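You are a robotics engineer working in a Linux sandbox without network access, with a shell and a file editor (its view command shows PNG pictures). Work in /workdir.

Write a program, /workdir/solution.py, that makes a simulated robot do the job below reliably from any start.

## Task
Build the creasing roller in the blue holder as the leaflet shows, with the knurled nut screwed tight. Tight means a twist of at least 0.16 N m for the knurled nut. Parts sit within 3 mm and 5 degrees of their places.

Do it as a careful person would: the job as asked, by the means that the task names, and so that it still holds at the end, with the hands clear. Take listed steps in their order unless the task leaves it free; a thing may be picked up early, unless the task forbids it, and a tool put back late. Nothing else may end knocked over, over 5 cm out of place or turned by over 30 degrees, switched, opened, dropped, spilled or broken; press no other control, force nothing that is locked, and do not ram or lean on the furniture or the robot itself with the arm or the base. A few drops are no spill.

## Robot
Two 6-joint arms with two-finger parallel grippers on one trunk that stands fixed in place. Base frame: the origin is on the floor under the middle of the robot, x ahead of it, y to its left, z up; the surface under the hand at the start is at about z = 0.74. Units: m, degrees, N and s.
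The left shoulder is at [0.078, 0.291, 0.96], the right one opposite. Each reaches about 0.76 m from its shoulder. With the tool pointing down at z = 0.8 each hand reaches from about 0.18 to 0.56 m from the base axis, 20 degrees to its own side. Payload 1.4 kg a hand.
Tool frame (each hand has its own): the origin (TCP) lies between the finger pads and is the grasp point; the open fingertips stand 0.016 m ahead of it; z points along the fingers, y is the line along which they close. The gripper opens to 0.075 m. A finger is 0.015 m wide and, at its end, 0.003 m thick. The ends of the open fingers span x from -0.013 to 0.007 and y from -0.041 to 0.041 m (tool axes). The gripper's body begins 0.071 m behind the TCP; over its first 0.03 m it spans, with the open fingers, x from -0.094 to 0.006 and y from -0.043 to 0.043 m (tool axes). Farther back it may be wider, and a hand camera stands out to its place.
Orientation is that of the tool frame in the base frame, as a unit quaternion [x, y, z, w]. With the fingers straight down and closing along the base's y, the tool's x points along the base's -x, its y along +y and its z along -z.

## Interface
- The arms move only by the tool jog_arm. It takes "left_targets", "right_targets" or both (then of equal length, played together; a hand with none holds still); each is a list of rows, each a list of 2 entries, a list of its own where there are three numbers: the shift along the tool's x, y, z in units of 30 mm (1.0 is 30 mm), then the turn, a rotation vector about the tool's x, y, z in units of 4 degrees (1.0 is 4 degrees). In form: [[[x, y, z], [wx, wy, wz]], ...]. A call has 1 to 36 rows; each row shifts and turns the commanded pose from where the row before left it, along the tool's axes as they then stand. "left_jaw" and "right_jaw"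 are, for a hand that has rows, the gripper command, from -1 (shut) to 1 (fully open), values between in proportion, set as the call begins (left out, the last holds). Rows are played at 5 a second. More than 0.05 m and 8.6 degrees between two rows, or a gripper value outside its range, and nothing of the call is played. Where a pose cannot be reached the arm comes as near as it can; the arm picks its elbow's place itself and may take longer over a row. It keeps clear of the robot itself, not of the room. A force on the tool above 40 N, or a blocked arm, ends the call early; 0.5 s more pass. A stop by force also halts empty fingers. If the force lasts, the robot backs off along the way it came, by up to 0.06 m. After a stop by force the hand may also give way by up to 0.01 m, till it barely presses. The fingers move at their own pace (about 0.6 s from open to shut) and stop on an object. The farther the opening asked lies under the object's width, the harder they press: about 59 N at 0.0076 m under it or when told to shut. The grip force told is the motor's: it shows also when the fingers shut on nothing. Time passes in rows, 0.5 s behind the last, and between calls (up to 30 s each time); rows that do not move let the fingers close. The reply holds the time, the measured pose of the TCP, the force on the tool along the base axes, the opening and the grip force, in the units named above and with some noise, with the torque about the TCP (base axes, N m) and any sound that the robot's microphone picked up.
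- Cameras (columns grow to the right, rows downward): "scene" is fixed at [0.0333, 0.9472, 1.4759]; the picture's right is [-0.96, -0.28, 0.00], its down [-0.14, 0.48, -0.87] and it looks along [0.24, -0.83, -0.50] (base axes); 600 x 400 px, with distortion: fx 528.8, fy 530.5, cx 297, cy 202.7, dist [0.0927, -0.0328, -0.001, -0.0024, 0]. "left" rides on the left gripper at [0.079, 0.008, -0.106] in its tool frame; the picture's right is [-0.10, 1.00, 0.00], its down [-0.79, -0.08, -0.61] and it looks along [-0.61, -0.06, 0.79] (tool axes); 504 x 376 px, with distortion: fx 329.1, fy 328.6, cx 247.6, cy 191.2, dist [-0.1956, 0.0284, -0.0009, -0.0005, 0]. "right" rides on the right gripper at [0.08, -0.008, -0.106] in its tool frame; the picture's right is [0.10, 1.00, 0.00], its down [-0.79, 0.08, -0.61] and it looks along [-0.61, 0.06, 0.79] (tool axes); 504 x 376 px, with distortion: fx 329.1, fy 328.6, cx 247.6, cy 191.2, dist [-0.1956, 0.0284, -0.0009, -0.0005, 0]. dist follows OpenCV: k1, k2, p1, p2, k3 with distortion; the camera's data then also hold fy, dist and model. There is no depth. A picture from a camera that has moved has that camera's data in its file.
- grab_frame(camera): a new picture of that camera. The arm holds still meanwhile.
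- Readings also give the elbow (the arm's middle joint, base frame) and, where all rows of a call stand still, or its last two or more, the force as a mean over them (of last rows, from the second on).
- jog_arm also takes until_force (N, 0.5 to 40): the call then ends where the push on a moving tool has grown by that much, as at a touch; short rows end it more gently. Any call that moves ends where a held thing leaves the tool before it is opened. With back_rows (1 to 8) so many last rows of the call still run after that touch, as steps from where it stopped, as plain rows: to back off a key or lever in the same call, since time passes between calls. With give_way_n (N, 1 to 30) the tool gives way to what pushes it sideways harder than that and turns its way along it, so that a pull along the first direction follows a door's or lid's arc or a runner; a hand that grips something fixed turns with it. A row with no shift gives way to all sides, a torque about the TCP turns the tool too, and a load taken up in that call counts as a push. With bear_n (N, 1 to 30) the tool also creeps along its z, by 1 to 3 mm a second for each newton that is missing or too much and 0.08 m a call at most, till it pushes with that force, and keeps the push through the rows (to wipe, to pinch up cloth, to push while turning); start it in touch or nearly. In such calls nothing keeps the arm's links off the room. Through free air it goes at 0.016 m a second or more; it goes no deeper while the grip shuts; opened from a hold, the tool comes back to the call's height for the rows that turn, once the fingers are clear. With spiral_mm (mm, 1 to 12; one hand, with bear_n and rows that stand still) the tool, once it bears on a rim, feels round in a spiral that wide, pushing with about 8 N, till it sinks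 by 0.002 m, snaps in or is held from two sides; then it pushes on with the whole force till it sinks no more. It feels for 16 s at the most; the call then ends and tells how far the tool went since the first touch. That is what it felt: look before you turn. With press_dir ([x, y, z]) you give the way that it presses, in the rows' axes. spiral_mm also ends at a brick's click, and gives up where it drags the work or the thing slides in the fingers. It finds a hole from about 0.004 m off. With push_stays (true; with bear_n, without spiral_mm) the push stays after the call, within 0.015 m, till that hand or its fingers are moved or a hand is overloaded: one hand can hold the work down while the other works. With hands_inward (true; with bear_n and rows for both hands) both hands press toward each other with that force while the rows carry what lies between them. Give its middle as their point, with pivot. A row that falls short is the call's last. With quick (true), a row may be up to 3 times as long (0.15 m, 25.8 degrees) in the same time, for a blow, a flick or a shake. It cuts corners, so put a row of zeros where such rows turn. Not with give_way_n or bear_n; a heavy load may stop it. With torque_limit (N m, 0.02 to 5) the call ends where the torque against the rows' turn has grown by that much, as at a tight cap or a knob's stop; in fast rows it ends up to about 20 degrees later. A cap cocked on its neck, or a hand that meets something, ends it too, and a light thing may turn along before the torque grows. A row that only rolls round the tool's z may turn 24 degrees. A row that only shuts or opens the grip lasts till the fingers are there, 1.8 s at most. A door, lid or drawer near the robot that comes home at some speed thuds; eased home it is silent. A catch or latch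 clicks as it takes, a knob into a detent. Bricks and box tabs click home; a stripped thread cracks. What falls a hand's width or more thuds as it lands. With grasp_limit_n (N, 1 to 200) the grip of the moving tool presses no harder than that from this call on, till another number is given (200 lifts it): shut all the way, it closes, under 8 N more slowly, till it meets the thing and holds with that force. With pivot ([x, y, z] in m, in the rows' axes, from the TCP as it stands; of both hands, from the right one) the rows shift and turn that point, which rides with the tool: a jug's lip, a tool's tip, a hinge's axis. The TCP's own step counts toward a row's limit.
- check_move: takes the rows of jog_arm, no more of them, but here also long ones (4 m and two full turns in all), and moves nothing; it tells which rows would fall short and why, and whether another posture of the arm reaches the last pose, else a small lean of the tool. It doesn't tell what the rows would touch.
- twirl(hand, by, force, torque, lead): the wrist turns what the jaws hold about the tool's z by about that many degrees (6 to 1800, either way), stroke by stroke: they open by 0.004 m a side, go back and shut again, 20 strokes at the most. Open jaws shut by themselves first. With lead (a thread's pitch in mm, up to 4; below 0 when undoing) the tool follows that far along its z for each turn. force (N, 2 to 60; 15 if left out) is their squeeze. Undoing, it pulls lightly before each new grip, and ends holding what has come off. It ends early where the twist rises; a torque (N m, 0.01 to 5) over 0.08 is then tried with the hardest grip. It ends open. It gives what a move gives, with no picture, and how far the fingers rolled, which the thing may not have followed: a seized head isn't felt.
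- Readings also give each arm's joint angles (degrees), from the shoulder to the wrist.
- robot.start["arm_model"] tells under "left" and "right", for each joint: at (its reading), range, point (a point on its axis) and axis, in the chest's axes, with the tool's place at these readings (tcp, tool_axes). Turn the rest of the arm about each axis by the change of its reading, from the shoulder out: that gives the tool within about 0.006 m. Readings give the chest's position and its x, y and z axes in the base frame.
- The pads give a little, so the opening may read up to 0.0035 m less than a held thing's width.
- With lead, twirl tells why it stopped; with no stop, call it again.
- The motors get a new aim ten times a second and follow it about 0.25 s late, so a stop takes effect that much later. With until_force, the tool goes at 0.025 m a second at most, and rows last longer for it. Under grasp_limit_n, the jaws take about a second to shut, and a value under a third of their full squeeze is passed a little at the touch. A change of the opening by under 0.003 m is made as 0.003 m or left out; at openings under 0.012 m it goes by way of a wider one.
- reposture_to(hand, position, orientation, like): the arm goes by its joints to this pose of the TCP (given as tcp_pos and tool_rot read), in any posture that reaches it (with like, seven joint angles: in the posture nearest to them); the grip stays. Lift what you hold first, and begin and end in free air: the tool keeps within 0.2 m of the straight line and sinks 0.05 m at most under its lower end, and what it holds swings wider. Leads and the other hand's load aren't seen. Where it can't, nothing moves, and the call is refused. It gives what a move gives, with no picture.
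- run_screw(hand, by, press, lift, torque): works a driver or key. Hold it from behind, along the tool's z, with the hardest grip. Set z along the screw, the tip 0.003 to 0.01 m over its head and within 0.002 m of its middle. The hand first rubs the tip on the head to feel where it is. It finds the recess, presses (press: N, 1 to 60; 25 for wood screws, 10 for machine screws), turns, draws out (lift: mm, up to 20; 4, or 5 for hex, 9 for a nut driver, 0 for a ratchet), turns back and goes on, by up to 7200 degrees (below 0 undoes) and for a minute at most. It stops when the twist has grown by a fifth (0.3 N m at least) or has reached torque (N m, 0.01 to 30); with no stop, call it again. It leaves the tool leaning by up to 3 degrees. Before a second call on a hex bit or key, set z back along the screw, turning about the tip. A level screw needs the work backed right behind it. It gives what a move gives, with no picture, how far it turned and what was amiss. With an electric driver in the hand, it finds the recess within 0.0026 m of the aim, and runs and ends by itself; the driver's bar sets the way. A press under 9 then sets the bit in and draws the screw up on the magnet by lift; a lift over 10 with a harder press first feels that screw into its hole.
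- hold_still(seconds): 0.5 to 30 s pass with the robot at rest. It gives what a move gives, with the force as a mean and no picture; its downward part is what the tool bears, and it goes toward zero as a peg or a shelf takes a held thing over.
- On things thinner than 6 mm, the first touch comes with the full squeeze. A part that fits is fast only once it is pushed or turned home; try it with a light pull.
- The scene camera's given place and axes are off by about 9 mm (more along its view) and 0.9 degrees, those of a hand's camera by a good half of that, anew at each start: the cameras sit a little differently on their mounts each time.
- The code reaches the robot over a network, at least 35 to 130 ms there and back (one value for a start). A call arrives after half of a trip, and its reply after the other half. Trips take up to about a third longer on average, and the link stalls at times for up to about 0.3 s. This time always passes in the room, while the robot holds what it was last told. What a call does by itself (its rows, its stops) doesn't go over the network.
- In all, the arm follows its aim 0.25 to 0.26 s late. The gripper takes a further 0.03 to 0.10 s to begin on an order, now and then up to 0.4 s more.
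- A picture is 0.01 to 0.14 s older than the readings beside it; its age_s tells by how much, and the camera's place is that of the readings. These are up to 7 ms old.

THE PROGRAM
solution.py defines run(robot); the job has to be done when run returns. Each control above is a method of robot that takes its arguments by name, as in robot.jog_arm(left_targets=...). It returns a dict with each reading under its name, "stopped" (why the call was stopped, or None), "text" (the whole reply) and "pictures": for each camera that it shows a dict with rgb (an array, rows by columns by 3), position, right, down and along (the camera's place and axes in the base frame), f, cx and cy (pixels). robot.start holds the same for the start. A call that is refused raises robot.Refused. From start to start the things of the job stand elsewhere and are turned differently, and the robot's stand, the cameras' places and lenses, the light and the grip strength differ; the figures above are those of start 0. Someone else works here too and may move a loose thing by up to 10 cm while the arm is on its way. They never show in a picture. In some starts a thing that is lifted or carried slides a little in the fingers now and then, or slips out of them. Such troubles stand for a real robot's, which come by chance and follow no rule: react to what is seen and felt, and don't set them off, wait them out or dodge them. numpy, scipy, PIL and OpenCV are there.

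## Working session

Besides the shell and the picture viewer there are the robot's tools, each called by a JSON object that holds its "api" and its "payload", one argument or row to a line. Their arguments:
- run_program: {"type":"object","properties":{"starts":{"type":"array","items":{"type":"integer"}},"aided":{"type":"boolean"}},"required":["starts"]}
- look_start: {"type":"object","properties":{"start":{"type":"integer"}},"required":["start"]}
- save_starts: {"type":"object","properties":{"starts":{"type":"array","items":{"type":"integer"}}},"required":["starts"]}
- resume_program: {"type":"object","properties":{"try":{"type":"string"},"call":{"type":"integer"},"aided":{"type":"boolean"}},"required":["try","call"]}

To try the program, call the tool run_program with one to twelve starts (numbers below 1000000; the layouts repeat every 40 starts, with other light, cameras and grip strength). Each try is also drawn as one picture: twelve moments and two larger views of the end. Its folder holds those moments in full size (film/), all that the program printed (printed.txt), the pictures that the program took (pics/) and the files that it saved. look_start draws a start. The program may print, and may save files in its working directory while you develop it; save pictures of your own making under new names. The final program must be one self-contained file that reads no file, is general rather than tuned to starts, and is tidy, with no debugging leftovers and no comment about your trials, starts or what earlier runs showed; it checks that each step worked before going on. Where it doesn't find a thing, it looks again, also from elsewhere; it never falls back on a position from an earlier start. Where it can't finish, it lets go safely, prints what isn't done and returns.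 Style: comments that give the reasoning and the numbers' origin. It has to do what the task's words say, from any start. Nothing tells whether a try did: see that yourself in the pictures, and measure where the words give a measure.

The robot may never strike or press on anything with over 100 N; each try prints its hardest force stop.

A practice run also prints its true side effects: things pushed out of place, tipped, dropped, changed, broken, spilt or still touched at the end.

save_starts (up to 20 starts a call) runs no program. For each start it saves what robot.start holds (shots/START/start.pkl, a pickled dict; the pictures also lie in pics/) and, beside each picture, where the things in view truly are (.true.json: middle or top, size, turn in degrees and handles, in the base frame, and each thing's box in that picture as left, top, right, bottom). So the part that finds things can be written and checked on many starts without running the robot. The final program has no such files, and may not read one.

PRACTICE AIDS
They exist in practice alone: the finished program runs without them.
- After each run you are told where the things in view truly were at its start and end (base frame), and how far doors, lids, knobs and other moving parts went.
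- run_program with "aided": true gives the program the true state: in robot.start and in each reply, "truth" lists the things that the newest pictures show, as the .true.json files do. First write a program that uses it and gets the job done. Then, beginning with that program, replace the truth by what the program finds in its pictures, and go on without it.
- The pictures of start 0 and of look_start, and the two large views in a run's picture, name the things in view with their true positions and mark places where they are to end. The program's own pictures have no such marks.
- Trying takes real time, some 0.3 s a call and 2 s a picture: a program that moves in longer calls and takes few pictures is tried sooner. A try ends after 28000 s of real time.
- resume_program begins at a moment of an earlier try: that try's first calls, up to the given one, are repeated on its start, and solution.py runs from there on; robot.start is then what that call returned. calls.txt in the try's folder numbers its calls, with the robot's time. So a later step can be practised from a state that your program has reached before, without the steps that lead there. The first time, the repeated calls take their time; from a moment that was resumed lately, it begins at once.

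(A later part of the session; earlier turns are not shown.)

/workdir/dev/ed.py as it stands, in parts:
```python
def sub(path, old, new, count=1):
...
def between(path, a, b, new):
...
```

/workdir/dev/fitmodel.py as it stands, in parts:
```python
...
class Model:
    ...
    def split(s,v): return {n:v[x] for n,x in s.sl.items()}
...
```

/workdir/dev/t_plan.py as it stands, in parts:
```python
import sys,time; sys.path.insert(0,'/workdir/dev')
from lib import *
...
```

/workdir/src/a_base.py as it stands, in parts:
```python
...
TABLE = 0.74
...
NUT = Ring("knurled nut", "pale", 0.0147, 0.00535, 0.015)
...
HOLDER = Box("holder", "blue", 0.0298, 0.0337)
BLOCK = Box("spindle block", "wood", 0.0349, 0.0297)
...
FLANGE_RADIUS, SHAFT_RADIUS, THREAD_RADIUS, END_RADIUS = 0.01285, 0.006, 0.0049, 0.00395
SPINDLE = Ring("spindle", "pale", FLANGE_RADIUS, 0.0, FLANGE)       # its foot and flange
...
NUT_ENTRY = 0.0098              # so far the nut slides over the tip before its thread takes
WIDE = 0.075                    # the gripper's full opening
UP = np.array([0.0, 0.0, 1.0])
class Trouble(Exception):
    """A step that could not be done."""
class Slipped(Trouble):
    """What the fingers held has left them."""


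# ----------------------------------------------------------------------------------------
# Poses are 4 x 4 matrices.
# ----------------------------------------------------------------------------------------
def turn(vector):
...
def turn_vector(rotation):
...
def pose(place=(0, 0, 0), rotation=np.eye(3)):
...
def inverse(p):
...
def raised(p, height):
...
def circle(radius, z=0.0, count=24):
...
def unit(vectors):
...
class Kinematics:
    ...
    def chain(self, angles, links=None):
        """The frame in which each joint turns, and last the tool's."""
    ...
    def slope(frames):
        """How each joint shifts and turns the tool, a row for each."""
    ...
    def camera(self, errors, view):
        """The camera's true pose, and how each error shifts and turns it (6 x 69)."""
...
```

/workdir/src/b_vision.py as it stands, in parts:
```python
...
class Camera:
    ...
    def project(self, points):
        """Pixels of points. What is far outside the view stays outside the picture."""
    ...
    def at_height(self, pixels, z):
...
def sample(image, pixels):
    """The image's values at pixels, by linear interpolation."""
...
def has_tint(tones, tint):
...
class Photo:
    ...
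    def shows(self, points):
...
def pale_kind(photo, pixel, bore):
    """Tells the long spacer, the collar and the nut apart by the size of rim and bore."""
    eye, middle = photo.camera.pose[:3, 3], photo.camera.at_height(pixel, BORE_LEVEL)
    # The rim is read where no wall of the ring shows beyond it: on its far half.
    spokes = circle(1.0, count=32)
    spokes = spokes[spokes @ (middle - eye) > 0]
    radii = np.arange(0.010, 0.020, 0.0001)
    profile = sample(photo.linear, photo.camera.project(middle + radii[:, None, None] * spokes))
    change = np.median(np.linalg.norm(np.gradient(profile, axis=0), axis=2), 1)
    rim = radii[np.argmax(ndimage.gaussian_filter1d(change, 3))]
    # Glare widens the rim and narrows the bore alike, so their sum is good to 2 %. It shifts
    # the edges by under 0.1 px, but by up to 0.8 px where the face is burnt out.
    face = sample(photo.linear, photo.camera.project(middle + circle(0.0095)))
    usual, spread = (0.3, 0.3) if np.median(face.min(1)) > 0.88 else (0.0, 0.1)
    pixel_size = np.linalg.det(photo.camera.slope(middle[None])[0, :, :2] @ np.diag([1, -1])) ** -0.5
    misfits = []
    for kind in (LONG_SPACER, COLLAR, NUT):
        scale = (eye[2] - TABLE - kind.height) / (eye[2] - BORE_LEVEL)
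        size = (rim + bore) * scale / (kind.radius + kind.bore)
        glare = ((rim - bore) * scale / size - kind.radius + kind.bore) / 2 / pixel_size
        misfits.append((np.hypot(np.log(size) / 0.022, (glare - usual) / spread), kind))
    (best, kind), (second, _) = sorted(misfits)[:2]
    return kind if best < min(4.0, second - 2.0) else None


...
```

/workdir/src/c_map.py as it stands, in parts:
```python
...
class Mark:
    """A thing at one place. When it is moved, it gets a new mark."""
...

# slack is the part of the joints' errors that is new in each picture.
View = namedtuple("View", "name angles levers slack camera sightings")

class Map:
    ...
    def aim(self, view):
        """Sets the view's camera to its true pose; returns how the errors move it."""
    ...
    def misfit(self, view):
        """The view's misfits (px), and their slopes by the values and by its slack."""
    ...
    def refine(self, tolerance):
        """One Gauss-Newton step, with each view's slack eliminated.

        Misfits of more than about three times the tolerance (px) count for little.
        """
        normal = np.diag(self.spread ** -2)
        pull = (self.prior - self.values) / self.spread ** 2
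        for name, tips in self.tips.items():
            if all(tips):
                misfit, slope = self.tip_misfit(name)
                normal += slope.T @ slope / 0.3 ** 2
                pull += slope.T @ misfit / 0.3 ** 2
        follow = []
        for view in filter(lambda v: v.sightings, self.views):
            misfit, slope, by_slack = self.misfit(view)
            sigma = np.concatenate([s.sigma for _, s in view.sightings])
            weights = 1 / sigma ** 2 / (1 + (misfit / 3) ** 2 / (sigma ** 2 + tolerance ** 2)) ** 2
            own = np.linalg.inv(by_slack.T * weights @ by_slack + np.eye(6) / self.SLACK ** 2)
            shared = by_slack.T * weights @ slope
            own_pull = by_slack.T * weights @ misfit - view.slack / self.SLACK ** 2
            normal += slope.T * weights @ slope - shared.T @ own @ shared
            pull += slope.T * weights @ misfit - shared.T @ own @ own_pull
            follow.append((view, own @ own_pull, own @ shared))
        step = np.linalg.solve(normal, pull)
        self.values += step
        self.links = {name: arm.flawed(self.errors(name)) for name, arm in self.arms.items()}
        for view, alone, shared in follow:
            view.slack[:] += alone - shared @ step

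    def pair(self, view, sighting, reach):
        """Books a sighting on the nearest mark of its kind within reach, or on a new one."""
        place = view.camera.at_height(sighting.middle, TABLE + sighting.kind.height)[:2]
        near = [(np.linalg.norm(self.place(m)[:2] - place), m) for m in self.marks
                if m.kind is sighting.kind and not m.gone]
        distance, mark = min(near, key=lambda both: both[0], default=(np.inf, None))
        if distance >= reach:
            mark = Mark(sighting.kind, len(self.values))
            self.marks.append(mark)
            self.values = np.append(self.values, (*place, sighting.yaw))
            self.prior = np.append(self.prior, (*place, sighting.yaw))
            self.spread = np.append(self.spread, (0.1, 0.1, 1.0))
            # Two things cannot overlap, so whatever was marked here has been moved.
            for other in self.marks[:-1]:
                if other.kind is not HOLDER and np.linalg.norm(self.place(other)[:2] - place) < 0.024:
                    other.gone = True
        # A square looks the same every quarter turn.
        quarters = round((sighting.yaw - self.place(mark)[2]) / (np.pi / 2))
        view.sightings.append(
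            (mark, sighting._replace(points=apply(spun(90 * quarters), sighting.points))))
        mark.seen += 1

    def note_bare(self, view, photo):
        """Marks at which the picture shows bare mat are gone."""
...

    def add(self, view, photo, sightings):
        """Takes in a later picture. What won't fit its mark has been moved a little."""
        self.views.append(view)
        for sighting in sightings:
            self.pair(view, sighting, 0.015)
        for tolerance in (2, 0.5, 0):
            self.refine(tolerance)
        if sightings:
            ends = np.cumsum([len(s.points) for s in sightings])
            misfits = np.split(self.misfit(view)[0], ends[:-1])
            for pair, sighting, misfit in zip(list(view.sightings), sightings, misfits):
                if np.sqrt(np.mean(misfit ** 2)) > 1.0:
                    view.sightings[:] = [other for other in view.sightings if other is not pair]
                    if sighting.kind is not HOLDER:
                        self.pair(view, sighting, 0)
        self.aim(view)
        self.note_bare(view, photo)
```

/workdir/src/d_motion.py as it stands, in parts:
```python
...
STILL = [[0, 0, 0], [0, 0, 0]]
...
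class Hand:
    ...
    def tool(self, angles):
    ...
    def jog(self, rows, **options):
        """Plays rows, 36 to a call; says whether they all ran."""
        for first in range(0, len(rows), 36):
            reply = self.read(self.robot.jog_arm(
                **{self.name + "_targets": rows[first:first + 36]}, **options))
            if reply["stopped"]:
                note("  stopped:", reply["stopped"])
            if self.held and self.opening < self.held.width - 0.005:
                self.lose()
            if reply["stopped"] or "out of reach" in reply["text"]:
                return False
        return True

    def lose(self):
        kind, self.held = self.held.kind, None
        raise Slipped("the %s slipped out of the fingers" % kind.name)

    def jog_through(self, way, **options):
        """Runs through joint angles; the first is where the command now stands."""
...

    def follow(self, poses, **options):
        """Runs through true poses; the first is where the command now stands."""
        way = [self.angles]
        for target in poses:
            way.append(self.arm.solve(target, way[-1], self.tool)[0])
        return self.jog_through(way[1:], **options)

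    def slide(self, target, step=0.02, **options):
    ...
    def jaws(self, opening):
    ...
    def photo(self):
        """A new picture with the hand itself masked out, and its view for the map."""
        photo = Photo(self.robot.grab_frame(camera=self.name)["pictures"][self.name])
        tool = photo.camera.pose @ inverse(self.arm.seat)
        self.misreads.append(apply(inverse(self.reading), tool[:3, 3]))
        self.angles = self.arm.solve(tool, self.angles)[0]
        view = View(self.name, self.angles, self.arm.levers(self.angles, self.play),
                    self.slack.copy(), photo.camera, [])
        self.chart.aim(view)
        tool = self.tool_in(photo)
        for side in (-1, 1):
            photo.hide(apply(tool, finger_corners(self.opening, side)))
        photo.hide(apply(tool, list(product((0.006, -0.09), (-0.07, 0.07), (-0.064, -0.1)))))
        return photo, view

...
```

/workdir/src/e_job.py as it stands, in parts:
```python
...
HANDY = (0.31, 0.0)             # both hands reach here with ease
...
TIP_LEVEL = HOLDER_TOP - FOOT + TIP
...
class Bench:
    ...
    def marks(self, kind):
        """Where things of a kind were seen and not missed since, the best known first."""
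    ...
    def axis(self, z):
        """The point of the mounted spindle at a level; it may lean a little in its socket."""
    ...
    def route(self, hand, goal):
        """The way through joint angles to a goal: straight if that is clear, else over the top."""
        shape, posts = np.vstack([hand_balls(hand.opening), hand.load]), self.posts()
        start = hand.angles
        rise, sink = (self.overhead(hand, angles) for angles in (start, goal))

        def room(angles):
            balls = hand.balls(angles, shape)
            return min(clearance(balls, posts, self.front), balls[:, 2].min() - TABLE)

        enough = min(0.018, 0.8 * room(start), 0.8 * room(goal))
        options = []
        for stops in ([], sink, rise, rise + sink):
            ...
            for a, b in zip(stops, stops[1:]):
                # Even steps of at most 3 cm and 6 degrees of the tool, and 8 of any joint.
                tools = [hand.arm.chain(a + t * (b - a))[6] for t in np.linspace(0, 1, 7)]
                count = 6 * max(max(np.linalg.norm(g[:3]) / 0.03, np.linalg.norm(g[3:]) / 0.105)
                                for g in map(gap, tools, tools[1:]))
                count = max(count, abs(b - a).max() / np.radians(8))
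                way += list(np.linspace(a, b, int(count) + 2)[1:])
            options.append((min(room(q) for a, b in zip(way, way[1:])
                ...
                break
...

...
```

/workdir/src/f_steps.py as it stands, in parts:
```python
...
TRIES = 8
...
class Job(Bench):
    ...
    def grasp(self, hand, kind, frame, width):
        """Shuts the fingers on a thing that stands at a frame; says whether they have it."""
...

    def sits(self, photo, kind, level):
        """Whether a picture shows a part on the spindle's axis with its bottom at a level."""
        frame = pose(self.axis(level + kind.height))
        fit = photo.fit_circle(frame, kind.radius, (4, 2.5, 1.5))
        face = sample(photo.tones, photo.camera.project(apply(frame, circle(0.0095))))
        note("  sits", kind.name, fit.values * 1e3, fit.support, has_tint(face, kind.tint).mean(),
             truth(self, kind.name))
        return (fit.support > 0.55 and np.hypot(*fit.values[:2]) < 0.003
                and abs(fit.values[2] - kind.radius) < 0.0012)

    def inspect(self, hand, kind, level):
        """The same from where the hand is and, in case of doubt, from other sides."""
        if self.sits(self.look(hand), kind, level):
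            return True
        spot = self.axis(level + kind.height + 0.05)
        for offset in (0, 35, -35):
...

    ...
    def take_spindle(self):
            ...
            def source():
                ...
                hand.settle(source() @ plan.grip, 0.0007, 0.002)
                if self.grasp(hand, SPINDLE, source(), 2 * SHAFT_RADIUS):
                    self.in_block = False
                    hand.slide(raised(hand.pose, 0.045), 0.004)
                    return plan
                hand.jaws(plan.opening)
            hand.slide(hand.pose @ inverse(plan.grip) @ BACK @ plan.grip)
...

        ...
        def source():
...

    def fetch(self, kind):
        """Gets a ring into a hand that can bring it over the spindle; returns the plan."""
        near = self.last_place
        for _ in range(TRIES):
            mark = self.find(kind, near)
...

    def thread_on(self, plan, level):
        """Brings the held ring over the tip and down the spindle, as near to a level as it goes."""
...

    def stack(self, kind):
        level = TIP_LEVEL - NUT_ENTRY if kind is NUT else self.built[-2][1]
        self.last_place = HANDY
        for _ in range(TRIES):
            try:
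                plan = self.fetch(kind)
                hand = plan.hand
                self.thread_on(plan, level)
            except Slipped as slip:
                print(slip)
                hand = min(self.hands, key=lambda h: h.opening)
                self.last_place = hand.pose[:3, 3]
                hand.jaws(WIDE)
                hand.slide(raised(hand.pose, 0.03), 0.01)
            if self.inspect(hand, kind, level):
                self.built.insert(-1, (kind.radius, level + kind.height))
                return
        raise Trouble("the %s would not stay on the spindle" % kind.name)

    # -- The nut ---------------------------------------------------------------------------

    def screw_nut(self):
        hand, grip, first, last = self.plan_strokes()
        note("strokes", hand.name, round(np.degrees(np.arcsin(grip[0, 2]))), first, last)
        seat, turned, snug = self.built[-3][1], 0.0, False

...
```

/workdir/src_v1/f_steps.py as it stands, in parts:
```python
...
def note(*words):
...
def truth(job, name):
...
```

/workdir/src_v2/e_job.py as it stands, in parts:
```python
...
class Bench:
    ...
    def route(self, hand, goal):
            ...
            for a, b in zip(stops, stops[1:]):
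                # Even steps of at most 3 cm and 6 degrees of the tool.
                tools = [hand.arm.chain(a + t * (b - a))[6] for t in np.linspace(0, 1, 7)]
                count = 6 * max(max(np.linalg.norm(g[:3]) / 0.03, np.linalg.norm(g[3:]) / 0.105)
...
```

```bash
cd /workdir; cat > /tmp/e3.py <<'E'
import sys; sys.path.insert(0,'/workdir/dev')
from ed import *
sub('b_vision.py','np.linalg.det(photo.camera.slope(middle[None])[0, :, :2] @ np.diag([1, -1])) ** -0.5','abs(np.linalg.det(photo.camera.slope(middle[None])[0, :, :2])) ** -0.5')
sub('a_base.py','''    """What the fingers held has left them."""
''','''    """What the fingers held has left them."""

    def __init__(self, hand, kind):
        super().__init__("the %s slipped out of the fingers" % kind.name)
        self.hand = hand
''')
sub('c_map.py','''# slack is the part of the joints' errors that is new in each picture.
View = namedtuple("View", "name angles levers slack camera sightings")''','''# slack is the part of the joints' errors that is new in each picture, and give its spread.
View = namedtuple("View", "name angles levers slack give camera sightings")''')
sub('c_map.py','np.eye(6) / self.SLACK ** 2','np.eye(6) / view.give ** 2')
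sub('c_map.py','view.slack / self.SLACK ** 2','view.slack / view.give ** 2')
between('c_map.py','    def pair(self','        # A square looks','''    def mark(self, kind, place):
        """A new mark at (x, y, yaw). Things cannot overlap, so what was marked there is gone."""
        for other in self.marks:
            if other.kind is not HOLDER and np.linalg.norm((self.place(other) - place)[:2]) < 0.024:
                other.gone = True
        self.marks.append(Mark(kind, len(self.values)))
        self.values, self.prior = np.append(self.values, place), np.append(self.prior, place)
        self.spread = np.append(self.spread, (0.1, 0.1, 1.0))
        return self.marks[-1]

    def pair(self, view, sighting, reach):
        """Books a sighting on the nearest mark of its kind within reach, or on a new one."""
        place = view.camera.at_height(sighting.middle, TABLE + sighting.kind.height)[:2]
        near = [(np.linalg.norm(self.place(m)[:2] - place), m) for m in self.marks
                if m.kind is sighting.kind and not m.gone]
        distance, mark = min(near, key=lambda both: both[0], default=(np.inf, None))
        if distance >= reach:
            mark = self.mark(sighting.kind, (*place, sighting.yaw))
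''')
between('c_map.py','    def add(self',None,'''    def strays(self, view):
        """The view's (mark, sighting) pairs that are more than a pixel off."""
        if not view.sightings:
            return []
        ends = np.cumsum([len(sighting.points) for _, sighting in view.sightings])
        return [pair for pair, misfit in zip(view.sightings, np.split(self.misfit(view)[0], ends))
                if np.sqrt(np.mean(misfit ** 2)) > 1.0]

    def add(self, view, photo, sightings):
        """Takes in a later picture."""
        self.views.append(view)
        for sighting in sightings:
            self.pair(view, sighting, 0.015)
        for tolerance in (2, 0.5, 0):
            self.refine(tolerance)
        # If several things are off, or the fixed holder, it is the arm that bends under a push.
        strays = self.strays(view)
        if len(strays) > 1 or any(mark.kind is HOLDER for mark, _ in strays):
            note("  loose view", [m.kind.name for m, _ in strays])
            self.views[-1] = view._replace(give=10 * self.SLACK)
            for tolerance in (8, 2, 0.5, 0):
                self.refine(tolerance)
        # What is still off has been moved a little.
        for stray in self.strays(view):
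            note("  stray", stray[0].kind.name)
            view.sightings[:] = [pair for pair in view.sightings if pair is not stray]
            if stray[0].kind is not HOLDER:
                self.pair(view, stray[1]._replace(yaw=self.place(stray[0])[2]), 0)
        self.aim(view)
        self.note_bare(view, photo)
''')
sub('d_motion.py','self.slack.copy(), photo.camera, [])','self.slack.copy(), Map.SLACK, photo.camera, [])')
between('d_motion.py','    def lose(self)','    def follow','''    def jog_through(self, stops, **options):
        """Runs through joint angles; the first is where the command now stands."""
        way = stops[:1]
        for a, b in zip(stops, stops[1:]):
            way += list(np.linspace(a, b, int(abs(b - a).max() / np.radians(8)) + 2)[1:])
        tools = [self.arm.chain(angles)[6] for angles in way]
        steps = [inverse(a) @ b for a, b in zip(tools, tools[1:])]
        rows = [[(s[:3, 3] / 0.03).tolist(), (np.degrees(turn_vector(s[:3, :3])) / 4).tolist()]
                for s in steps]
        # After a brisk move the arm needs a moment more to come to rest.
        rests = min(1 + int(abs(way[-1] - way[-2]).max() / np.radians(1.5)), 3)
        return self.jog(rows + [STILL] * rests, **options)

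''')
sub('d_motion.py','''                self.lose()
''','''                kind, self.held = self.held.kind, None
                raise Slipped(self, kind)
''')
sub('e_job.py','''                # Even steps of at most 3 cm and 6 degrees of the tool, and 8 of any joint.
''','''                # Even steps of at most 3 cm and 6 degrees of the tool.
''')
sub('e_job.py','''                count = max(count, abs(b - a).max() / np.radians(8))
''','')
between('f_steps.py','    def sits(','    def inspect','''    def sits(self, photo, kind, level):
        """Whether a picture shows a part's top round the spindle, with its bottom at a level."""
        middle = self.axis(level + kind.height)
        toward = unit((photo.camera.pose[:3, 3] - middle) * (1, 1, 0))
        face = np.vstack([circle(0.0085), circle(kind.radius - 0.004)])
        # The shaft hides a strip of the far half.
        face = face[(face @ toward > 0) | (abs(face @ np.cross(UP, toward)) > 0.008)]
        points = middle + face + np.vstack([np.zeros(3), circle(0.002, count=8)])[:, None]
        shown = photo.shows(points)
        tinted = has_tint(sample(photo.tones, photo.camera.project(points)), kind.tint) & shown
        shares = tinted.sum(1) / np.maximum(shown.sum(1), len(face) / 2)
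        note("  sits", kind.name, round(shares.max(), 2), round(shown.mean(), 2), truth(self, kind.name))
        return shares.max() > 0.75

''')
sub('f_steps.py','''                if self.grasp(hand, SPINDLE, source(), 2 * SHAFT_RADIUS):
                    self.in_block = False
                    hand.slide(raised(hand.pose, 0.045), 0.004)
                    return plan
''','''                # The block is loose, and may shift a little in the grip and again in the lift.
                block = self.chart.mark(BLOCK, self.chart.place(block))
                if self.grasp(hand, SPINDLE, source(), 2 * SHAFT_RADIUS):
                    self.chart.mark(BLOCK, self.chart.place(block))
                    self.in_block = False
                    hand.slide(raised(hand.pose, 0.045), 0.004)
                    return plan
''')
sub('f_steps.py','''    def fetch(self, kind):
        """Gets a ring into a hand that can bring it over the spindle; returns the plan."""
        near = self.last_place
''','''    def fetch(self, kind, near):
        """Gets a ring into a hand that can bring it over the spindle; returns the plan."""
''')
between('f_steps.py','    def stack(self','    # -- The nut','''    def stack(self, kind):
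        level = TIP_LEVEL - NUT_ENTRY if kind is NUT else self.built[-2][1]
        near = HANDY
        for _ in range(TRIES):
            try:
                plan = self.fetch(kind, near)
                self.thread_on(plan, level)
                if not self.inspect(plan.hand, kind, level):
                    raise Trouble("the %s has not gone down to its place" % kind.name)
                break
            except Slipped as slip:
                note(slip)
                hand, near = slip.hand, slip.hand.pose[:3, 3]
                hand.jaws(WIDE)
                hand.slide(raised(hand.pose, 0.03), 0.01)
                # It may have fallen right onto the spindle.
                if (np.linalg.norm((near - self.axis(TIP_LEVEL))[:2]) < 0.03
                        and self.inspect(hand, kind, level)):
                    break
        else:
            raise Trouble("the %s keeps slipping out of the fingers" % kind.name)
        self.built.insert(-1, (kind.radius, level + kind.height))

''')
E
python /tmp/e3.py; bash dev/build.sh; cp dev/main.py solution.py; cd /tmp; python /workdir/dev/t_plan.py 0 1 2 3 4 5 6 7 8 9
```

```text
0 [ 0.39 -0.01] sp l15 r10 r15 l10 l10 r10 r10 l15 | nut l 10 180 5s
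1 [ 0.48 -0.  ] sp l15 l20 r20 r20 l20 RELAY r45 [0.31 0.  ] l30 r20 | nut r 30 144 11s
2 [0.49 0.09] sp l15 l15 l15 l30 l15 l20 l30 l20 | nut l 10 150 9s
3 [ 0.37 -0.04] sp l15 r10 l30 l10 r10 l10 r10 r10 | nut l 10 180 5s
4 [0.43 0.1 ] sp l15 l10 r25 r25 l10 l20 r25 l10 | nut l 10 180 8s
5 [ 0.38 -0.  ] sp l15 l10 l10 r10 r10 l10 r10 r10 | nut l 10 180 4s
6 [0.43 0.07] sp l15 r30 r25 l15 r30 l15 l10 l10 | nut l 10 180 8s
7 [0.37 0.01] sp l15 l20 r10 r10 r10 RELAY r-10 [0.27 0.05] l0 l10 | nut l 10 180 8s
8 [ 0.38 -0.04] sp l15 r10 l10 l10 r10 r10 l10 r10 | nut l 10 180 3s
9 [ 0.43 -0.03] sp l15 r25 r10 r10 r10 r10 r10 r10 | nut r 10 180 4s
```

{"api": "run_program", "payload": {
  "starts": [102,103,106,113],
  "aided": true
}}

```text
start 102: the program ran to its end; ended at 838 s after 510 calls; force stops 0; side effects: none; picture: runs/029_start102/film.png
truly, at the start (base frame, m): steel spindle middle [0.495, 0.221, 0.824], turned -66.0 degrees; feed wheel middle [0.392, 0.26, 0.749], turned -176.0 degrees; short spacer middle [0.332, -0.136, 0.748], turned 85.0 degrees; creasing wheel middle [0.391, -0.232, 0.747], turned 61.0 degrees; long spacer middle [0.283, 0.156, 0.756], turned 167.0 degrees; creasing wheel middle [0.329, 0.065, 0.747], turned 45.0 degrees; steel collar middle [0.514, 0.086, 0.746], turned -2.0 degrees; knurled nut middle [0.477, -0.028, 0.747], turned 46.0 degrees; spindle block middle [0.495, 0.221, 0.755], turned -66.0 degrees; gusset envelope right flap middle [0.399, 0.431, 0.741], turned to -0.0 degrees (shut 90.0, open 0.0); gusset envelope right gusset middle [0.399, 0.46, 0.741], turned to -0.0 degrees (shut 90.0, open 0.0); gusset envelope bottom gusset middle [0.331, 0.55, 0.741], turned to 0.0 degrees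 (shut 90.0, open 0.0); gusset envelope bottom flap middle [0.283, 0.55, 0.741], turned to 0.0 degrees (shut 90.0, open 0.0); gusset envelope middle [0.399, 0.55, 0.741], turned -90.0 degrees; gusset envelope top gusset middle [0.469, 0.55, 0.741], turned to 0.0 degrees (shut 90.0, open 0.0); leaflet middle [0.703, -0.064, 0.873], turned -94.0 degrees
truly, at the end (base frame, m): steel spindle middle [0.437, 0.05, 0.828], turned -93.0 degrees; feed wheel middle [0.436, 0.05, 0.789], turned 154.0 degrees; short spacer middle [0.436, 0.05, 0.806], turned 105.0 degrees; creasing wheel middle [0.437, 0.051, 0.821], turned 88.0 degrees; long spacer middle [0.436, 0.05, 0.844], turned 178.0 degrees; creasing wheel middle [0.437, 0.05, 0.867], turned 20.0 degrees; steel collar middle [0.437, 0.05, 0.88], turned -16.0 degrees; knurled nut middle [0.437, 0.05, 0.894], turned 33.0 degrees; gusset envelope right flap middle [0.399, 0.431, 0.741], turned to -0.0 degrees (shut 90.0, open 0.0); gusset envelope right gusset middle [0.399, 0.46, 0.741], turned to -0.0 degrees (shut 90.0, open 0.0); gusset envelope bottom flap middle [0.283, 0.55, 0.741], turned to 0.0 degrees (shut 90.0, open 0.0); gusset envelope bottom gusset middle [0.331, 0.55, 0.741], turned to 0.0 degrees (shut 90.0, open 0.0); gusset envelope middle [0.399, 0.55, 0.741], turned -90.0 degrees; spindle block middle [0.491, 0.221, 0.755], turned -66.0 degrees; gusset envelope top gusset middle [0.469, 0.55, 0.741], turned to 0.0 degrees (shut 90.0, open 0.0); gusset envelope left gusset middle [0.399, 0.64, 0.741], turned to -0.0 degrees (shut 90.0, open 0.0)
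truly, parts that move: gusset envelope right flap turns from 90 (shut) to 0 (open) degrees: -0 at the start, -0 to -0 on the way, -0 at the end; gusset envelope right gusset turns from 90 (shut) to 0 (open) degrees: -0 at the start, -0 to -0 on the way, -0 at the end; gusset envelope bottom gusset turns from 90 (shut) to 0 (open) degrees: 0 at the start, 0 to 0 on the way, 0 at the end; gusset envelope bottom flap turns from 90 (shut) to 0 (open) degrees: 0 at the start, 0 to 0 on the way, 0 at the end; gusset envelope top gusset turns from 90 (shut) to 0 (open) degrees: 0 at the start, 0 to 0 on the way, 0 at the end; gusset envelope top flap turns from 90 (shut) to 0 (open) degrees: 0 at the start, 0 to 0 on the way, 0 at the end; gusset envelope tab turns from 90 (shut) to 0 (open) degrees: 0 at the start, 0 to 0 on the way, 0 at the end; gusset envelope left gusset turns from 90 (shut) to 0 (open) degrees: -0 at the start, -0 to -0 on the way, -0 at the end
The creasing roller is built and its nut is tight.

start 103: the program ran to its end; ended at 454 s after 266 calls; force stops 0; side effects: none; picture: runs/029_start103/film.png
truly, at the start (base frame, m): steel spindle middle [0.469, 0.129, 0.824], turned -61.0 degrees; feed wheel middle [0.568, 0.073, 0.749], turned 46.0 degrees; short spacer middle [0.362, 0.026, 0.748], turned -136.0 degrees; creasing wheel middle [0.552, -0.327, 0.747], turned 146.0 degrees; long spacer middle [0.596, -0.036, 0.756], turned 80.0 degrees; creasing wheel middle [0.431, 0.008, 0.747], turned -128.0 degrees; steel collar middle [0.325, -0.254, 0.746], turned -11.0 degrees; knurled nut middle [0.545, -0.237, 0.747], turned 108.0 degrees; spindle block middle [0.469, 0.129, 0.755], turned -61.0 degrees; gusset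 envelope right flap middle [0.449, 0.331, 0.741], turned to -0.0 degrees (shut 90.0, open 0.0); gusset envelope right gusset middle [0.449, 0.36, 0.741], turned to -0.0 degrees (shut 90.0, open 0.0); gusset envelope bottom flap middle [0.333, 0.45, 0.741], turned to 0.0 degrees (shut 90.0, open 0.0); gusset envelope bottom gusset middle [0.381, 0.45, 0.741], turned to 0.0 degrees (shut 90.0, open 0.0); gusset envelope middle [0.449, 0.45, 0.741], turned -90.0 degrees; gusset envelope top gusset middle [0.519, 0.45, 0.741], turned to 0.0 degrees (shut 90.0, open 0.0)
truly, at the end (base frame, m): steel spindle middle [0.487, -0.05, 0.828], turned -90.0 degrees; feed wheel middle [0.487, -0.051, 0.789], turned 22.0 degrees; short spacer middle [0.488, -0.05, 0.806], turned -153.0 degrees; creasing wheel middle [0.552, -0.327, 0.747], turned 146.0 degrees; long spacer middle [0.596, -0.036, 0.756], turned 80.0 degrees; creasing wheel middle [0.488, -0.05, 0.821], turned -129.0 degrees; steel collar middle [0.325, -0.254, 0.746], turned -11.0 degrees; knurled nut middle [0.545, -0.237, 0.747], turned 108.0 degrees; gusset envelope bottom flap middle [0.333, 0.45, 0.741], turned to 0.0 degrees (shut 90.0, open 0.0); gusset envelope bottom gusset middle [0.381, 0.45, 0.741], turned to 0.0 degrees (shut 90.0, open 0.0); gusset envelope right gusset middle [0.449, 0.36, 0.741], turned to -0.0 degrees (shut 90.0, open 0.0); gusset envelope right flap middle [0.449, 0.331, 0.741], turned to -0.0 degrees (shut 90.0, open 0.0); gusset envelope middle [0.449, 0.45, 0.741], turned -90.0 degrees; gusset envelope left gusset middle [0.449, 0.54, 0.741], turned to -0.0 degrees (shut 90.0, open 0.0); gusset envelope top gusset middle [0.519, 0.45, 0.741], turned to 0.0 degrees (shut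 90.0, open 0.0); gusset envelope left flap middle [0.449, 0.569, 0.741], turned to -0.0 degrees (shut 90.0, open 0.0)
truly, parts that move: gusset envelope right flap turns from 90 (shut) to 0 (open) degrees: -0 at the start, -0 to -0 on the way, -0 at the end; gusset envelope right gusset turns from 90 (shut) to 0 (open) degrees: -0 at the start, -0 to -0 on the way, -0 at the end; gusset envelope bottom flap turns from 90 (shut) to 0 (open) degrees: 0 at the start, 0 to 0 on the way, 0 at the end; gusset envelope bottom gusset turns from 90 (shut) to 0 (open) degrees: 0 at the start, 0 to 0 on the way, 0 at the end; gusset envelope top gusset turns from 90 (shut) to 0 (open) degrees: 0 at the start, 0 to 0 on the way, 0 at the end; gusset envelope top flap turns from 90 (shut) to 0 (open) degrees: 0 at the start, 0 to 0 on the way, 0 at the end; gusset envelope left gusset turns from 90 (shut) to 0 (open) degrees: -0 at the start, -0 to -0 on the way, -0 at the end; gusset envelope left flap turns from 90 (shut) to 0 (open) degrees: -0 at the start, -0 to -0 on the way, -0 at the end
Could not put the long spacer on: the long spacer could not be gripped.
Not done: put the long spacer on; put the creasing wheel on; put the steel collar on; put the knurled nut on; screw the nut tight; take the hands away.

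start 106: the program ran to its end; ended at 813 s after 496 calls; force stops 0; side effects: none; picture: runs/029_start106/film.png
truly, at the start (base frame, m): steel spindle middle [0.419, 0.2, 0.824], turned -88.0 degrees; feed wheel middle [0.47, -0.036, 0.749], turned 5.0 degrees; short spacer middle [0.273, 0.071, 0.748], turned -94.0 degrees; creasing wheel middle [0.464, 0.073, 0.747], turned 165.0 degrees; long spacer middle [0.499, 0.166, 0.756], turned -40.0 degrees; creasing wheel middle [0.31, -0.135, 0.747], turned 142.0 degrees; steel collar middle [0.27, -0.046, 0.746], turned 99.0 degrees; knurled nut middle [0.506, -0.261, 0.747], turned -100.0 degrees; spindle block middle [0.419, 0.2, 0.755], turned -88.0 degrees; gusset envelope right flap middle [0.349, 0.381, 0.741], turned to -0.0 degrees (shut 90.0, open 0.0); gusset envelope right gusset middle [0.349, 0.41, 0.741], turned to -0.0 degrees (shut 90.0, open 0.0); gusset envelope bottom gusset middle [0.281, 0.5, 0.741], turned to 0.0 degrees (shut 90.0, open 0.0); gusset envelope middle [0.349, 0.5, 0.741], turned -90.0 degrees; gusset envelope bottom flap middle [0.233, 0.5, 0.741], turned to 0.0 degrees (shut 90.0, open 0.0); gusset envelope top gusset middle [0.419, 0.5, 0.741], turned to 0.0 degrees (shut 90.0, open 0.0); gusset envelope top flap middle [0.454, 0.5, 0.741], turned to 0.0 degrees (shut 90.0, open 0.0)
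truly, at the end (base frame, m): steel spindle middle [0.387, 0.0, 0.828], turned -93.0 degrees; feed wheel middle [0.387, 0.0, 0.789], turned 12.0 degrees; short spacer middle [0.387, 0.0, 0.806], turned -115.0 degrees; creasing wheel middle [0.387, 0.0, 0.821], turned 148.0 degrees; long spacer middle [0.387, 0.0, 0.844], turned -69.0 degrees; creasing wheel middle [0.388, 0.0, 0.867], turned 147.0 degrees; steel collar middle [0.387, 0.0, 0.88], turned 112.0 degrees; knurled nut middle [0.387, 0.0, 0.894], turned -66.0 degrees; gusset envelope right flap middle [0.349, 0.381, 0.741], turned to -0.0 degrees (shut 90.0, open 0.0); gusset envelope right gusset middle [0.349, 0.41, 0.741], turned to -0.0 degrees (shut 90.0, open 0.0); gusset envelope bottom flap middle [0.233, 0.5, 0.741], turned to 0.0 degrees (shut 90.0, open 0.0); gusset envelope bottom gusset middle [0.281, 0.5, 0.741], turned to 0.0 degrees (shut 90.0, open 0.0); gusset envelope middle [0.349, 0.5, 0.741], turned -90.0 degrees; gusset envelope top gusset middle [0.419, 0.5, 0.741], turned to 0.0 degrees (shut 90.0, open 0.0); spindle block middle [0.417, 0.201, 0.755], turned -88.0 degrees; gusset envelope left gusset middle [0.349, 0.59, 0.741], turned to -0.0 degrees (shut 90.0, open 0.0)
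truly, parts that move: gusset envelope right flap turns from 90 (shut) to 0 (open) degrees: -0 at the start, -0 to -0 on the way, -0 at the end; gusset envelope right gusset turns from 90 (shut) to 0 (open) degrees: -0 at the start, -0 to -0 on the way, -0 at the end; gusset envelope bottom gusset turns from 90 (shut) to 0 (open) degrees: 0 at the start, 0 to 0 on the way, 0 at the end; gusset envelope bottom flap turns from 90 (shut) to 0 (open) degrees: 0 at the start, 0 to 0 on the way, 0 at the end; gusset envelope top gusset turns from 90 (shut) to 0 (open) degrees: 0 at the start, 0 to 0 on the way, 0 at the end; gusset envelope top flap turns from 90 (shut) to 0 (open) degrees: 0 at the start, 0 to 0 on the way, 0 at the end; gusset envelope tab turns from 90 (shut) to 0 (open) degrees: 0 at the start, 0 to 0 on the way, 0 at the end; gusset envelope left gusset turns from 90 (shut) to 0 (open) degrees: -0 at the start, -0 to -0 on the way, -0 at the end
The creasing roller is built and its nut is tight.

start 113: the program ran to its end; ended at 875 s after 514 calls; force stops 0; side effects: none; picture: runs/029_start113/film.png
truly, at the start (base frame, m): steel spindle middle [0.446, 0.202, 0.824], turned -95.0 degrees; feed wheel middle [0.476, 0.095, 0.749], turned -69.0 degrees; short spacer middle [0.226, -0.064, 0.748], turned 40.0 degrees; creasing wheel middle [0.306, 0.08, 0.747], turned -7.0 degrees; long spacer middle [0.405, -0.051, 0.756], turned -159.0 degrees; creasing wheel middle [0.46, -0.234, 0.747], turned 4.0 degrees; steel collar middle [0.309, -0.009, 0.746], turned 39.0 degrees; knurled nut middle [0.561, 0.242, 0.747], turned 96.0 degrees; spindle block middle [0.446, 0.202, 0.755], turned -95.0 degrees; gusset envelope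 right flap middle [0.349, 0.431, 0.741], turned to -0.0 degrees (shut 90.0, open 0.0); gusset envelope right gusset middle [0.349, 0.46, 0.741], turned to -0.0 degrees (shut 90.0, open 0.0)
truly, at the end (base frame, m): steel spindle middle [0.387, 0.05, 0.828], turned -93.0 degrees; feed wheel middle [0.387, 0.05, 0.789], turned -99.0 degrees; short spacer middle [0.387, 0.049, 0.806], turned 81.0 degrees; creasing wheel middle [0.388, 0.05, 0.867], turned -92.0 degrees; long spacer middle [0.387, 0.05, 0.844], turned -151.0 degrees; creasing wheel middle [0.387, 0.05, 0.821], turned 38.0 degrees; steel collar middle [0.388, 0.05, 0.88], turned 52.0 degrees; knurled nut middle [0.387, 0.05, 0.894], turned 64.0 degrees; gusset envelope right flap middle [0.349, 0.431, 0.741], turned to -0.0 degrees (shut 90.0, open 0.0); gusset envelope right gusset middle [0.349, 0.46, 0.741], turned to -0.0 degrees (shut 90.0, open 0.0); gusset envelope bottom gusset middle [0.281, 0.55, 0.741], turned to 0.0 degrees (shut 90.0, open 0.0); gusset envelope bottom flap middle [0.233, 0.55, 0.741], turned to 0.0 degrees (shut 90.0, open 0.0); gusset envelope middle [0.349, 0.55, 0.741], turned -90.0 degrees; gusset envelope top gusset middle [0.419, 0.55, 0.741], turned to 0.0 degrees (shut 90.0, open 0.0); spindle block middle [0.443, 0.202, 0.755], turned -95.0 degrees; gusset envelope top flap middle [0.455, 0.55, 0.741], turned to 0.0 degrees (shut 90.0, open 0.0)
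truly, parts that move: gusset envelope right flap turns from 90 (shut) to 0 (open) degrees: -0 at the start, -0 to -0 on the way, -0 at the end; gusset envelope right gusset turns from 90 (shut) to 0 (open) degrees: -0 at the start, -0 to -0 on the way, -0 at the end; gusset envelope bottom gusset turns from 90 (shut) to 0 (open) degrees: 0 at the start, 0 to 0 on the way, 0 at the end; gusset envelope bottom flap turns from 90 (shut) to 0 (open) degrees: 0 at the start, 0 to 0 on the way, 0 at the end; gusset envelope top flap turns from 90 (shut) to 0 (open) degrees: 0 at the start, 0 to 0 on the way, 0 at the end; gusset envelope top gusset turns from 90 (shut) to 0 (open) degrees: 0 at the start, 0 to 0 on the way, 0 at the end; gusset envelope tab turns from 90 (shut) to 0 (open) degrees: 0 at the start, 0 to 0 on the way, 0 at the end; gusset envelope left gusset turns from 90 (shut) to 0 (open) degrees: -0 at the start, -0 to -0 on the way, -0 at the end
The creasing roller is built and its nut is tight.
```

```bash
cd /workdir/runs; cut -c1-230 029_start102/notes.txt; echo; tail -n 40 029_start103/notes.txt | cut -c1-200
```

```text
30 checkpoint 0 None
30 spindle left 1.0 15
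45   grasp 0.011
46   held [ 0.52 -0.17  0.34] 12.85 0.925 at [493.48 223.17 747.7 ] [([0.495, 0.221, 0.824], 0, -66.0)]
49   held [-0.09 -0.13  0.  ] 12.8 0.8 at [438.22  53.15 807.34] [([0.438, 0.051, 0.884], 0, -90.0)]
54   held [ 0.07 -0.07  0.  ] 12.86 0.95 at [436.21  53.35 775.26] [([0.437, 0.051, 0.852], 0, -90.0)]
60   aimed [ 0.39 -0.3  25.51]
71   sits spindle 1.0 1.0 [([0.437, 0.05, 0.828], 0, -90.0)]
71 checkpoint 1 None
71 feed wheel left 0.02 10 None
80   grasp 0.0441
81   held [ 0.19 -0.37  0.08] 6.6 0.975 at [390.65 261.61 740.  ] [([0.392, 0.259, 0.749], 0, -176.0)]
85   held [-0.02 -0.09  0.  ] 6.51 0.925 at [460.5   86.38 929.  ] [([0.46, 0.085, 0.938], 0, 157.0)]
85   tip True [ 0.37 -0.61  0.  ] [437.36  50.97 904.4 ] [([0.437, 0.05, 0.828], 0, -90.0)]
90   held [-0.05  0.06  0.  ] 6.52 0.95 at [436.54  51.4  908.54] [([0.436, 0.05, 0.917], 0, 157.0)]
92   aimed [-0.07  0.26  6.07]
106   down [ 0.24 -0.68] 0.0749
109   sits feed wheel 1.0 1.0 [([0.437, 0.05, 0.789], 0, 157.0)]
109 checkpoint 2 None
109 short spacer left 0.52 15 None
118   grasp 0.0243
119   held [ 0.01 -0.71 -0.04] 6.42 1.0 at [ 332.1  -134.62  740.  ] [([0.331, -0.136, 0.748], 0, 84.0)]
123   held [-0.01 -0.03  0.  ] 6.43 1.0 at [455.62  78.08 930.21] [([0.455, 0.077, 0.938], 0, 109.0)]
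123   tip True [ 0.54 -0.61  0.  ] [437.46  51.06 904.4 ] [([0.437, 0.05, 0.828], 0, -90.0)]
127   loose view ['holder']
127   stray holder
127   held [-0.04  0.03  0.  ] 6.41 1.0 at [436.54  51.85 907.79] [([0.436, 0.05, 0.916], 0, 108.0)]
130   aimed [-0.17 -0.12  4.14]
145   down [ 0.11 -1.87] 0.0757
148   sits short spacer 1.0 1.0 [([0.437, 0.05, 0.806], 0, 109.0)]
148 checkpoint 3 None
148 creasing wheel right 1.0 20 None
158   grasp 0.046
159   held [-0.51 -0.02  0.22] 6.45 1.0 at [ 391.27 -230.56  740.  ] [([0.391, -0.232, 0.747], 0, 61.0), ([0.329, 0.065, 0.747], 0, 45.0)]
163   held [-0.01  0.    0.  ] 6.44 1.0 at [407.34  82.54 926.92] [([0.409, 0.082, 0.933], 0, 92.0), ([0.329, 0.065, 0.747], 0, 45.0)]
163   tip True [-0.08 -0.41  0.  ] [436.77  51.43 904.4 ] [([0.437, 0.05, 0.828], 0, -90.0)]
170   held [ 0.01 -0.    0.  ] 6.43 1.0 at [437.25  50.19 906.66] [([0.439, 0.049, 0.913], 0, 91.0), ([0.329, 0.065, 0.747], 0, 45.0)]
176   aimed [0.21 0.75 7.25]
189   down [-0.43 -3.21] 0.0786
192   sits creasing wheel 0.97 1.0 [([0.437, 0.05, 0.821], 0, 92.0), ([0.329, 0.065, 0.747], 0, 45.0)]
192 checkpoint 4 None
192 long spacer left 0.1 10 None
203   grasp 0.0247
204   held [-0.09 -0.15  0.12] 6.43 0.725 at [282.16 157.31 740.  ] [([0.282, 0.155, 0.756], 0, 168.0)]
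208   held [-0.07 -0.03  0.  ] 6.37 0.9 at [454.2   76.82 927.07] [([0.454, 0.074, 0.943], 0, -178.0)]
208   tip True [ 0.52 -0.42  0.  ] [437.46  51.88 904.4 ] [([0.437, 0.05, 0.828], 0, -90.0)]
214   held [0.02 0.01 0.  ] 6.39 0.975 at [437.82  51.68 907.22] [([0.438, 0.049, 0.923], 0, -178.0)]
214   aimed [ 0.4  -0.29  2.82]
228   down [-1.41 -0.66] 0.0754
231   sits long spacer 1.0 1.0 [([0.438, 0.05, 0.844], 0, -178.0)]
231 checkpoint 5 None
231 creasing wheel left 0.11 10 None
240   grasp 0.0467
241   held [-0.49 -0.34 -0.09] 6.49 1.0 at [328.86  67.15 740.  ] [([0.437, 0.05, 0.821], 0, 92.0), ([0.329, 0.065, 0.747], 0, 45.0)]
245   held [ 0.02 -0.01  0.  ] 6.48 1.0 at [461.31  86.12 927.25] [([0.437, 0.05, 0.821], 0, 92.0), ([0.46, 0.084, 0.933], 0, 23.0)]
245   tip True [ 0.7  -0.39  0.  ] [438.47  51.42 904.4 ] [([0.437, 0.05, 0.828], 0, -90.0)]
250   loose view ['holder']
250   stray holder
250   held [-0.    0.01  0.  ] 6.49 1.0 at [438.45  52.69 907.74] [([0.437, 0.05, 0.821], 0, 92.0), ([0.437, 0.05, 0.914], 0, 23.0)]
256   aimed [-0.71 -0.9   4.73]
268   down [0.36 0.27] 0.0434
271   sits creasing wheel 1.0 1.0 [([0.437, 0.05, 0.821], 0, 92.0), ([0.437, 0.05, 0.867], 0, 23.0)]
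271 checkpoint 6 None
271 steel collar left 0.16 10 None
280   grasp 0.0308
281   held [-0.22  0.32 -0.23] 6.44 1.0 at [514.82  89.06 740.  ] [([0.514, 0.086, 0.746], 0, -2.0)]
285   held [0.02 0.   0.  ] 6.44 0.95 at [456.91  80.86 925.06] [([0.456, 0.078, 0.931], 1, -11.0)]
285   tip True [ 1.19 -0.44  0.  ] [438.64  51.92 904.4 ] [([0.437, 0.05, 0.828], 0, -90.0)]
291   loose view ['holder']
291   held [-0.   -0.01 -0.  ] 6.44 1.0 at [442.36  53.39 907.12] [([0.437, 0.05, 0.914], 0, -11.0)]
293   aimed [ 0.03 -0.16  2.24]
299   on the tip
300   loose view ['holder', 'spindle block']
300   held [-0.41  0.    0.37] 6.44 1.0 at [438.42  52.5  904.4 ] [([0.433, 0.048, 0.911], 1, -12.0)]
305   loose view ['holder']
305   held [ 0.   -0.01  0.  ] 6.42 1.0 at [438.47  52.51 907.25] [([0.433, 0.049, 0.914], 1, -12.0)]
309   aimed [-0.3   0.09  3.75]
315   on the tip
316   loose view ['holder']
316   held [ 0.17  0.   -0.14] 6.41 1.0 at [438.07  52.69 904.4 ] [([0.433, 0.049, 0.911], 1, -12.0)]
319   held [-0.02 -0.01  0.  ] 6.43 1.0 at [451.97  75.33 927.23] [([0.452, 0.073, 0.932], 1, -12.0)]
319   tip True [ 0.98 -0.63  0.  ] [438.24  51.51 904.4 ] [([0.437, 0.05, 0.828], 0, -90.0)]
325   loose view ['holder']
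325   held [0.02 0.01 0.  ] 6.41 1.0 at [441.74  51.86 908.45] [([0.438, 0.049, 0.915], 0, -11.0)]
331   aimed [-0.09 -1.46  3.87]
337   on the tip
338   loose view ['holder', 'spindle block']
338   held [-0.13  0.    0.12] 6.42 1.0 at [438.92  51.44 904.4 ] [([0.434, 0.048, 0.911], 1, -12.0)]
343   loose view ['holder']
343   held [-0.01 -0.    0.  ] 6.41 1.0 at [436.4   53.51 907.62] [([0.433, 0.05, 0.914], 1, -12.0)]
346   aimed [ 0.14 -0.4   3.85]
352   on the tip
353   loose view ['holder']
353   held [ 0.14  0.01 -0.12] 6.42 1.0 at [438.57  50.57 904.4 ] [([0.435, 0.047, 0.911], 1, -12.0)]
356   loose view ['holder']
356   held [-0.01 -0.01  0.  ] 6.42 1.0 at [456.    77.73 926.23] [([0.453, 0.075, 0.933], 1, -12.0)]
356   tip True [3.55 0.93 0.  ] [440.71  52.88 904.4 ] [([0.437, 0.05, 0.828], 0, -90.0)]
362   loose view ['holder']
362   held [0.   0.01 0.  ] 6.42 1.0 at [442.38  54.61 907.04] [([0.437, 0.051, 0.914], 1, -12.0)]
363   aimed [0.12 0.07 3.52]
373   down [0.04 0.04] 0.0294
376   loose view ['holder']
376   sits steel collar 1.0 1.0 [([0.437, 0.05, 0.88], 0, -12.0)]
376 checkpoint 7 None
376 knurled nut left 1.06 15 None
385   grasp 0.0296
386   held [ 0.05 -0.44 -0.03] 5.34 1.0 at [476.96 -26.36 740.  ] [([0.477, -0.028, 0.748], 0, 46.0)]
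390   held [-0.03  0.    0.  ] 5.34 1.0 at [457.77  81.53 926.66] [([0.457, 0.079, 0.934], 1, 36.0)]
390   tip True [0.94 0.32 0.  ] [438.    52.45 904.4 ] [([0.437, 0.05, 0.828], 0, -90.0)]
398   held [ 0.02 -0.   -0.  ] 5.35 1.0 at [437.62  52.69 905.61] [([0.437, 0.051, 0.913], 0, 36.0)]
399   aimed [-0.22  0.33  1.78]
404   down [0.45 0.45] 0.0088
407   sits knurled nut 1.0 1.0 [([0.437, 0.05, 0.903], 0, 36.0)]
407 checkpoint 8 None
407 strokes left 10 56.78970158688339 -123.21029841311662
410   loose view ['holder']
419   stroke 0 -123 [ 0.25  1.07 -0.51] [0.03, 0.05, 0.06] False [([0.437, 0.051, 0.902], 0, -144.0)]
426   stroke 179 -122 [-0.29  0.26 -0.21] [0.03, 0.05, 0.02] False [([0.437, 0.051, 0.902], 1, 37.0)]
432   stroke 358 -123 [-0.46  0.08 -1.88] [0.03, 0.1, 0.03] False [([0.436, 0.051, 0.901], 0, -142.0)]
438   stroke 538 -123 [ 0.02 -0.35 -1.73] [0.03, 0.08, 0.04] False [([0.437, 0.05, 0.9], 0, 39.0)]
444   stroke 717 -123 [ 0.35  0.18 -1.89] [0.02, 0.05, 0.05] False [([0.437, 0.05, 0.899], 0, -140.0)]
450   stroke 897 -123 [ 0.33  0.07 -0.92] [0.01, 0.06, 0.04] False [([0.437, 0.05, 0.899], 0, 40.0)]
457   stroke 1076 -122 [-0.55  0.66 -1.08] [0.01, 0.02, 0.01] False [([0.436, 0.051, 0.898], 1, -139.0)]
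464   stroke 1256 -123 [-0.11  0.73 -1.84] [0.01, 0.02, 0.04] False [([0.436, 0.051, 0.897], 0, 41.0)]
470   stroke 1435 -123 [-1.    0.62 -0.4 ] [0.04, 0.1, 0.03] False [([0.436, 0.052, 0.897], 1, -138.0)]
477   stroke 1614 -122 [-0.92 -0.41 -2.05] [0.04, 0.09, 0.04] False [([0.436, 0.051, 0.896], 1, 43.0)]
482   stroke 1793 -123 [-0.49 -0.37 -0.51] [-0.02, 0.1, 0.04] False [([0.436, 0.051, 0.895], 0, -136.0)]
488   stroke 1973 -122 [-0.04 -0.45 -1.56] [0.0, 0.04, 0.2] False [([0.437, 0.05, 0.894], 0, 45.0)]
494   stopped: stopped in row 3 (left hand): the torque grew by the amount asked; the commanded pose is now the measured one
494   stroke 2152 52 [-0.22  0.23 -1.06] [0.02, -0.01, 0.02] True [([0.437, 0.05, 0.894], 0, 41.0)]
504   twists [0.02, 0.27, 0.27, 0.27, 0.6, 0.8]
507   sits knurled nut 1.0 1.0 [([0.437, 0.05, 0.894], 0, 33.0)]
507 checkpoint 9 None
510 checkpoint 10 837.5

121   held [-0.02  0.01  0.  ] 6.44 1.0 at [471.21 -18.97 923.97] [([0.47, -0.022, 0.932], 1, -153.0)]
121   tip True [ 0.87 -0.23  0.  ] [488.01 -46.74 904.4 ] [([0.487, -0.05, 0.828], 0, -90.0)]
128   held [-0.03 -0.01  0.  ] 6.42 1.0 at [488.48 -47.3  906.66] [([0.488, -0.05, 0.915], 1, -153.0)]
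131   aimed [ 0.26 -0.29  2.86]
147   down [-1.21 -0.6 ] 0.0784
150   sits short spacer 1.0 1.0 [([0.488, -0.05, 0.806], 0, -153.0)]
150 checkpoint 3 None
150 creasing wheel left 2.0 30 None
161   grasp 0.0467
162   held [-0.11 -0.49 -0.02] 6.43 1.0 at [430.48  10.91 740.  ] [([0.552, -0.327, 0.747], 0, 146.0), ([0.431, 0.008, 0.747], 0, -128.0)]
166   held [-0.01  0.01  0.  ] 6.38 1.0 at [512.47 -13.19 916.31] [([0.552, -0.327, 0.747], 0, 146.0), ([0.513, -0.017, 0.923], 1, -129.0)]
166   tip True [ 0.44 -0.55  0.  ] [487.04 -47.12 904.4 ] [([0.487, -0.05, 0.828], 0, -90.0)]
173   held [-0.   -0.02  0.  ] 6.4 1.0 at [487.42 -47.94 908.8 ] [([0.552, -0.327, 0.747], 0, 146.0), ([0.488, -0.051, 0.916], 0, -129.0)]
176   aimed [0.03 0.11 1.51]
190   down [-0.31 -1.65] 0.0852
193   sits creasing wheel 1.0 1.0 [([0.552, -0.327, 0.747], 0, 146.0), ([0.488, -0.05, 0.821], 0, -129.0)]
193 checkpoint 4 None
193 long spacer right 2.67 35 [0.31 0.   0.74]
199   not there long spacer [ 0.6  -0.03  0.  ]
200   hunting long spacer right
203 long spacer right 2.69 35 [0.31 0.   0.74]
208   not there long spacer [ 0.6  -0.03  0.  ]
209   hunting long spacer right
212 long spacer right 2.69 35 [0.31 0.   0.74]
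217   not there long spacer [ 0.6  -0.03  0.  ]
218   hunting long spacer right
221 long spacer right 2.72 35 [0.31 0.   0.74]
226   not there long spacer [ 0.6  -0.03  0.  ]
227   hunting long spacer right
230 long spacer right 2.76 35 [0.31 0.   0.74]
235   not there long spacer [ 0.6  -0.03  0.  ]
236   hunting long spacer right
239 long spacer right 2.74 35 [0.31 0.   0.74]
244   not there long spacer [ 0.6  -0.03  0.  ]
245   hunting long spacer right
248 long spacer right 2.75 35 [0.31 0.   0.74]
253   not there long spacer [ 0.6  -0.03  0.  ]
254   hunting long spacer right
257 long spacer right 2.69 35 [0.31 0.   0.74]
262   not there long spacer [ 0.6  -0.03  0.  ]
```

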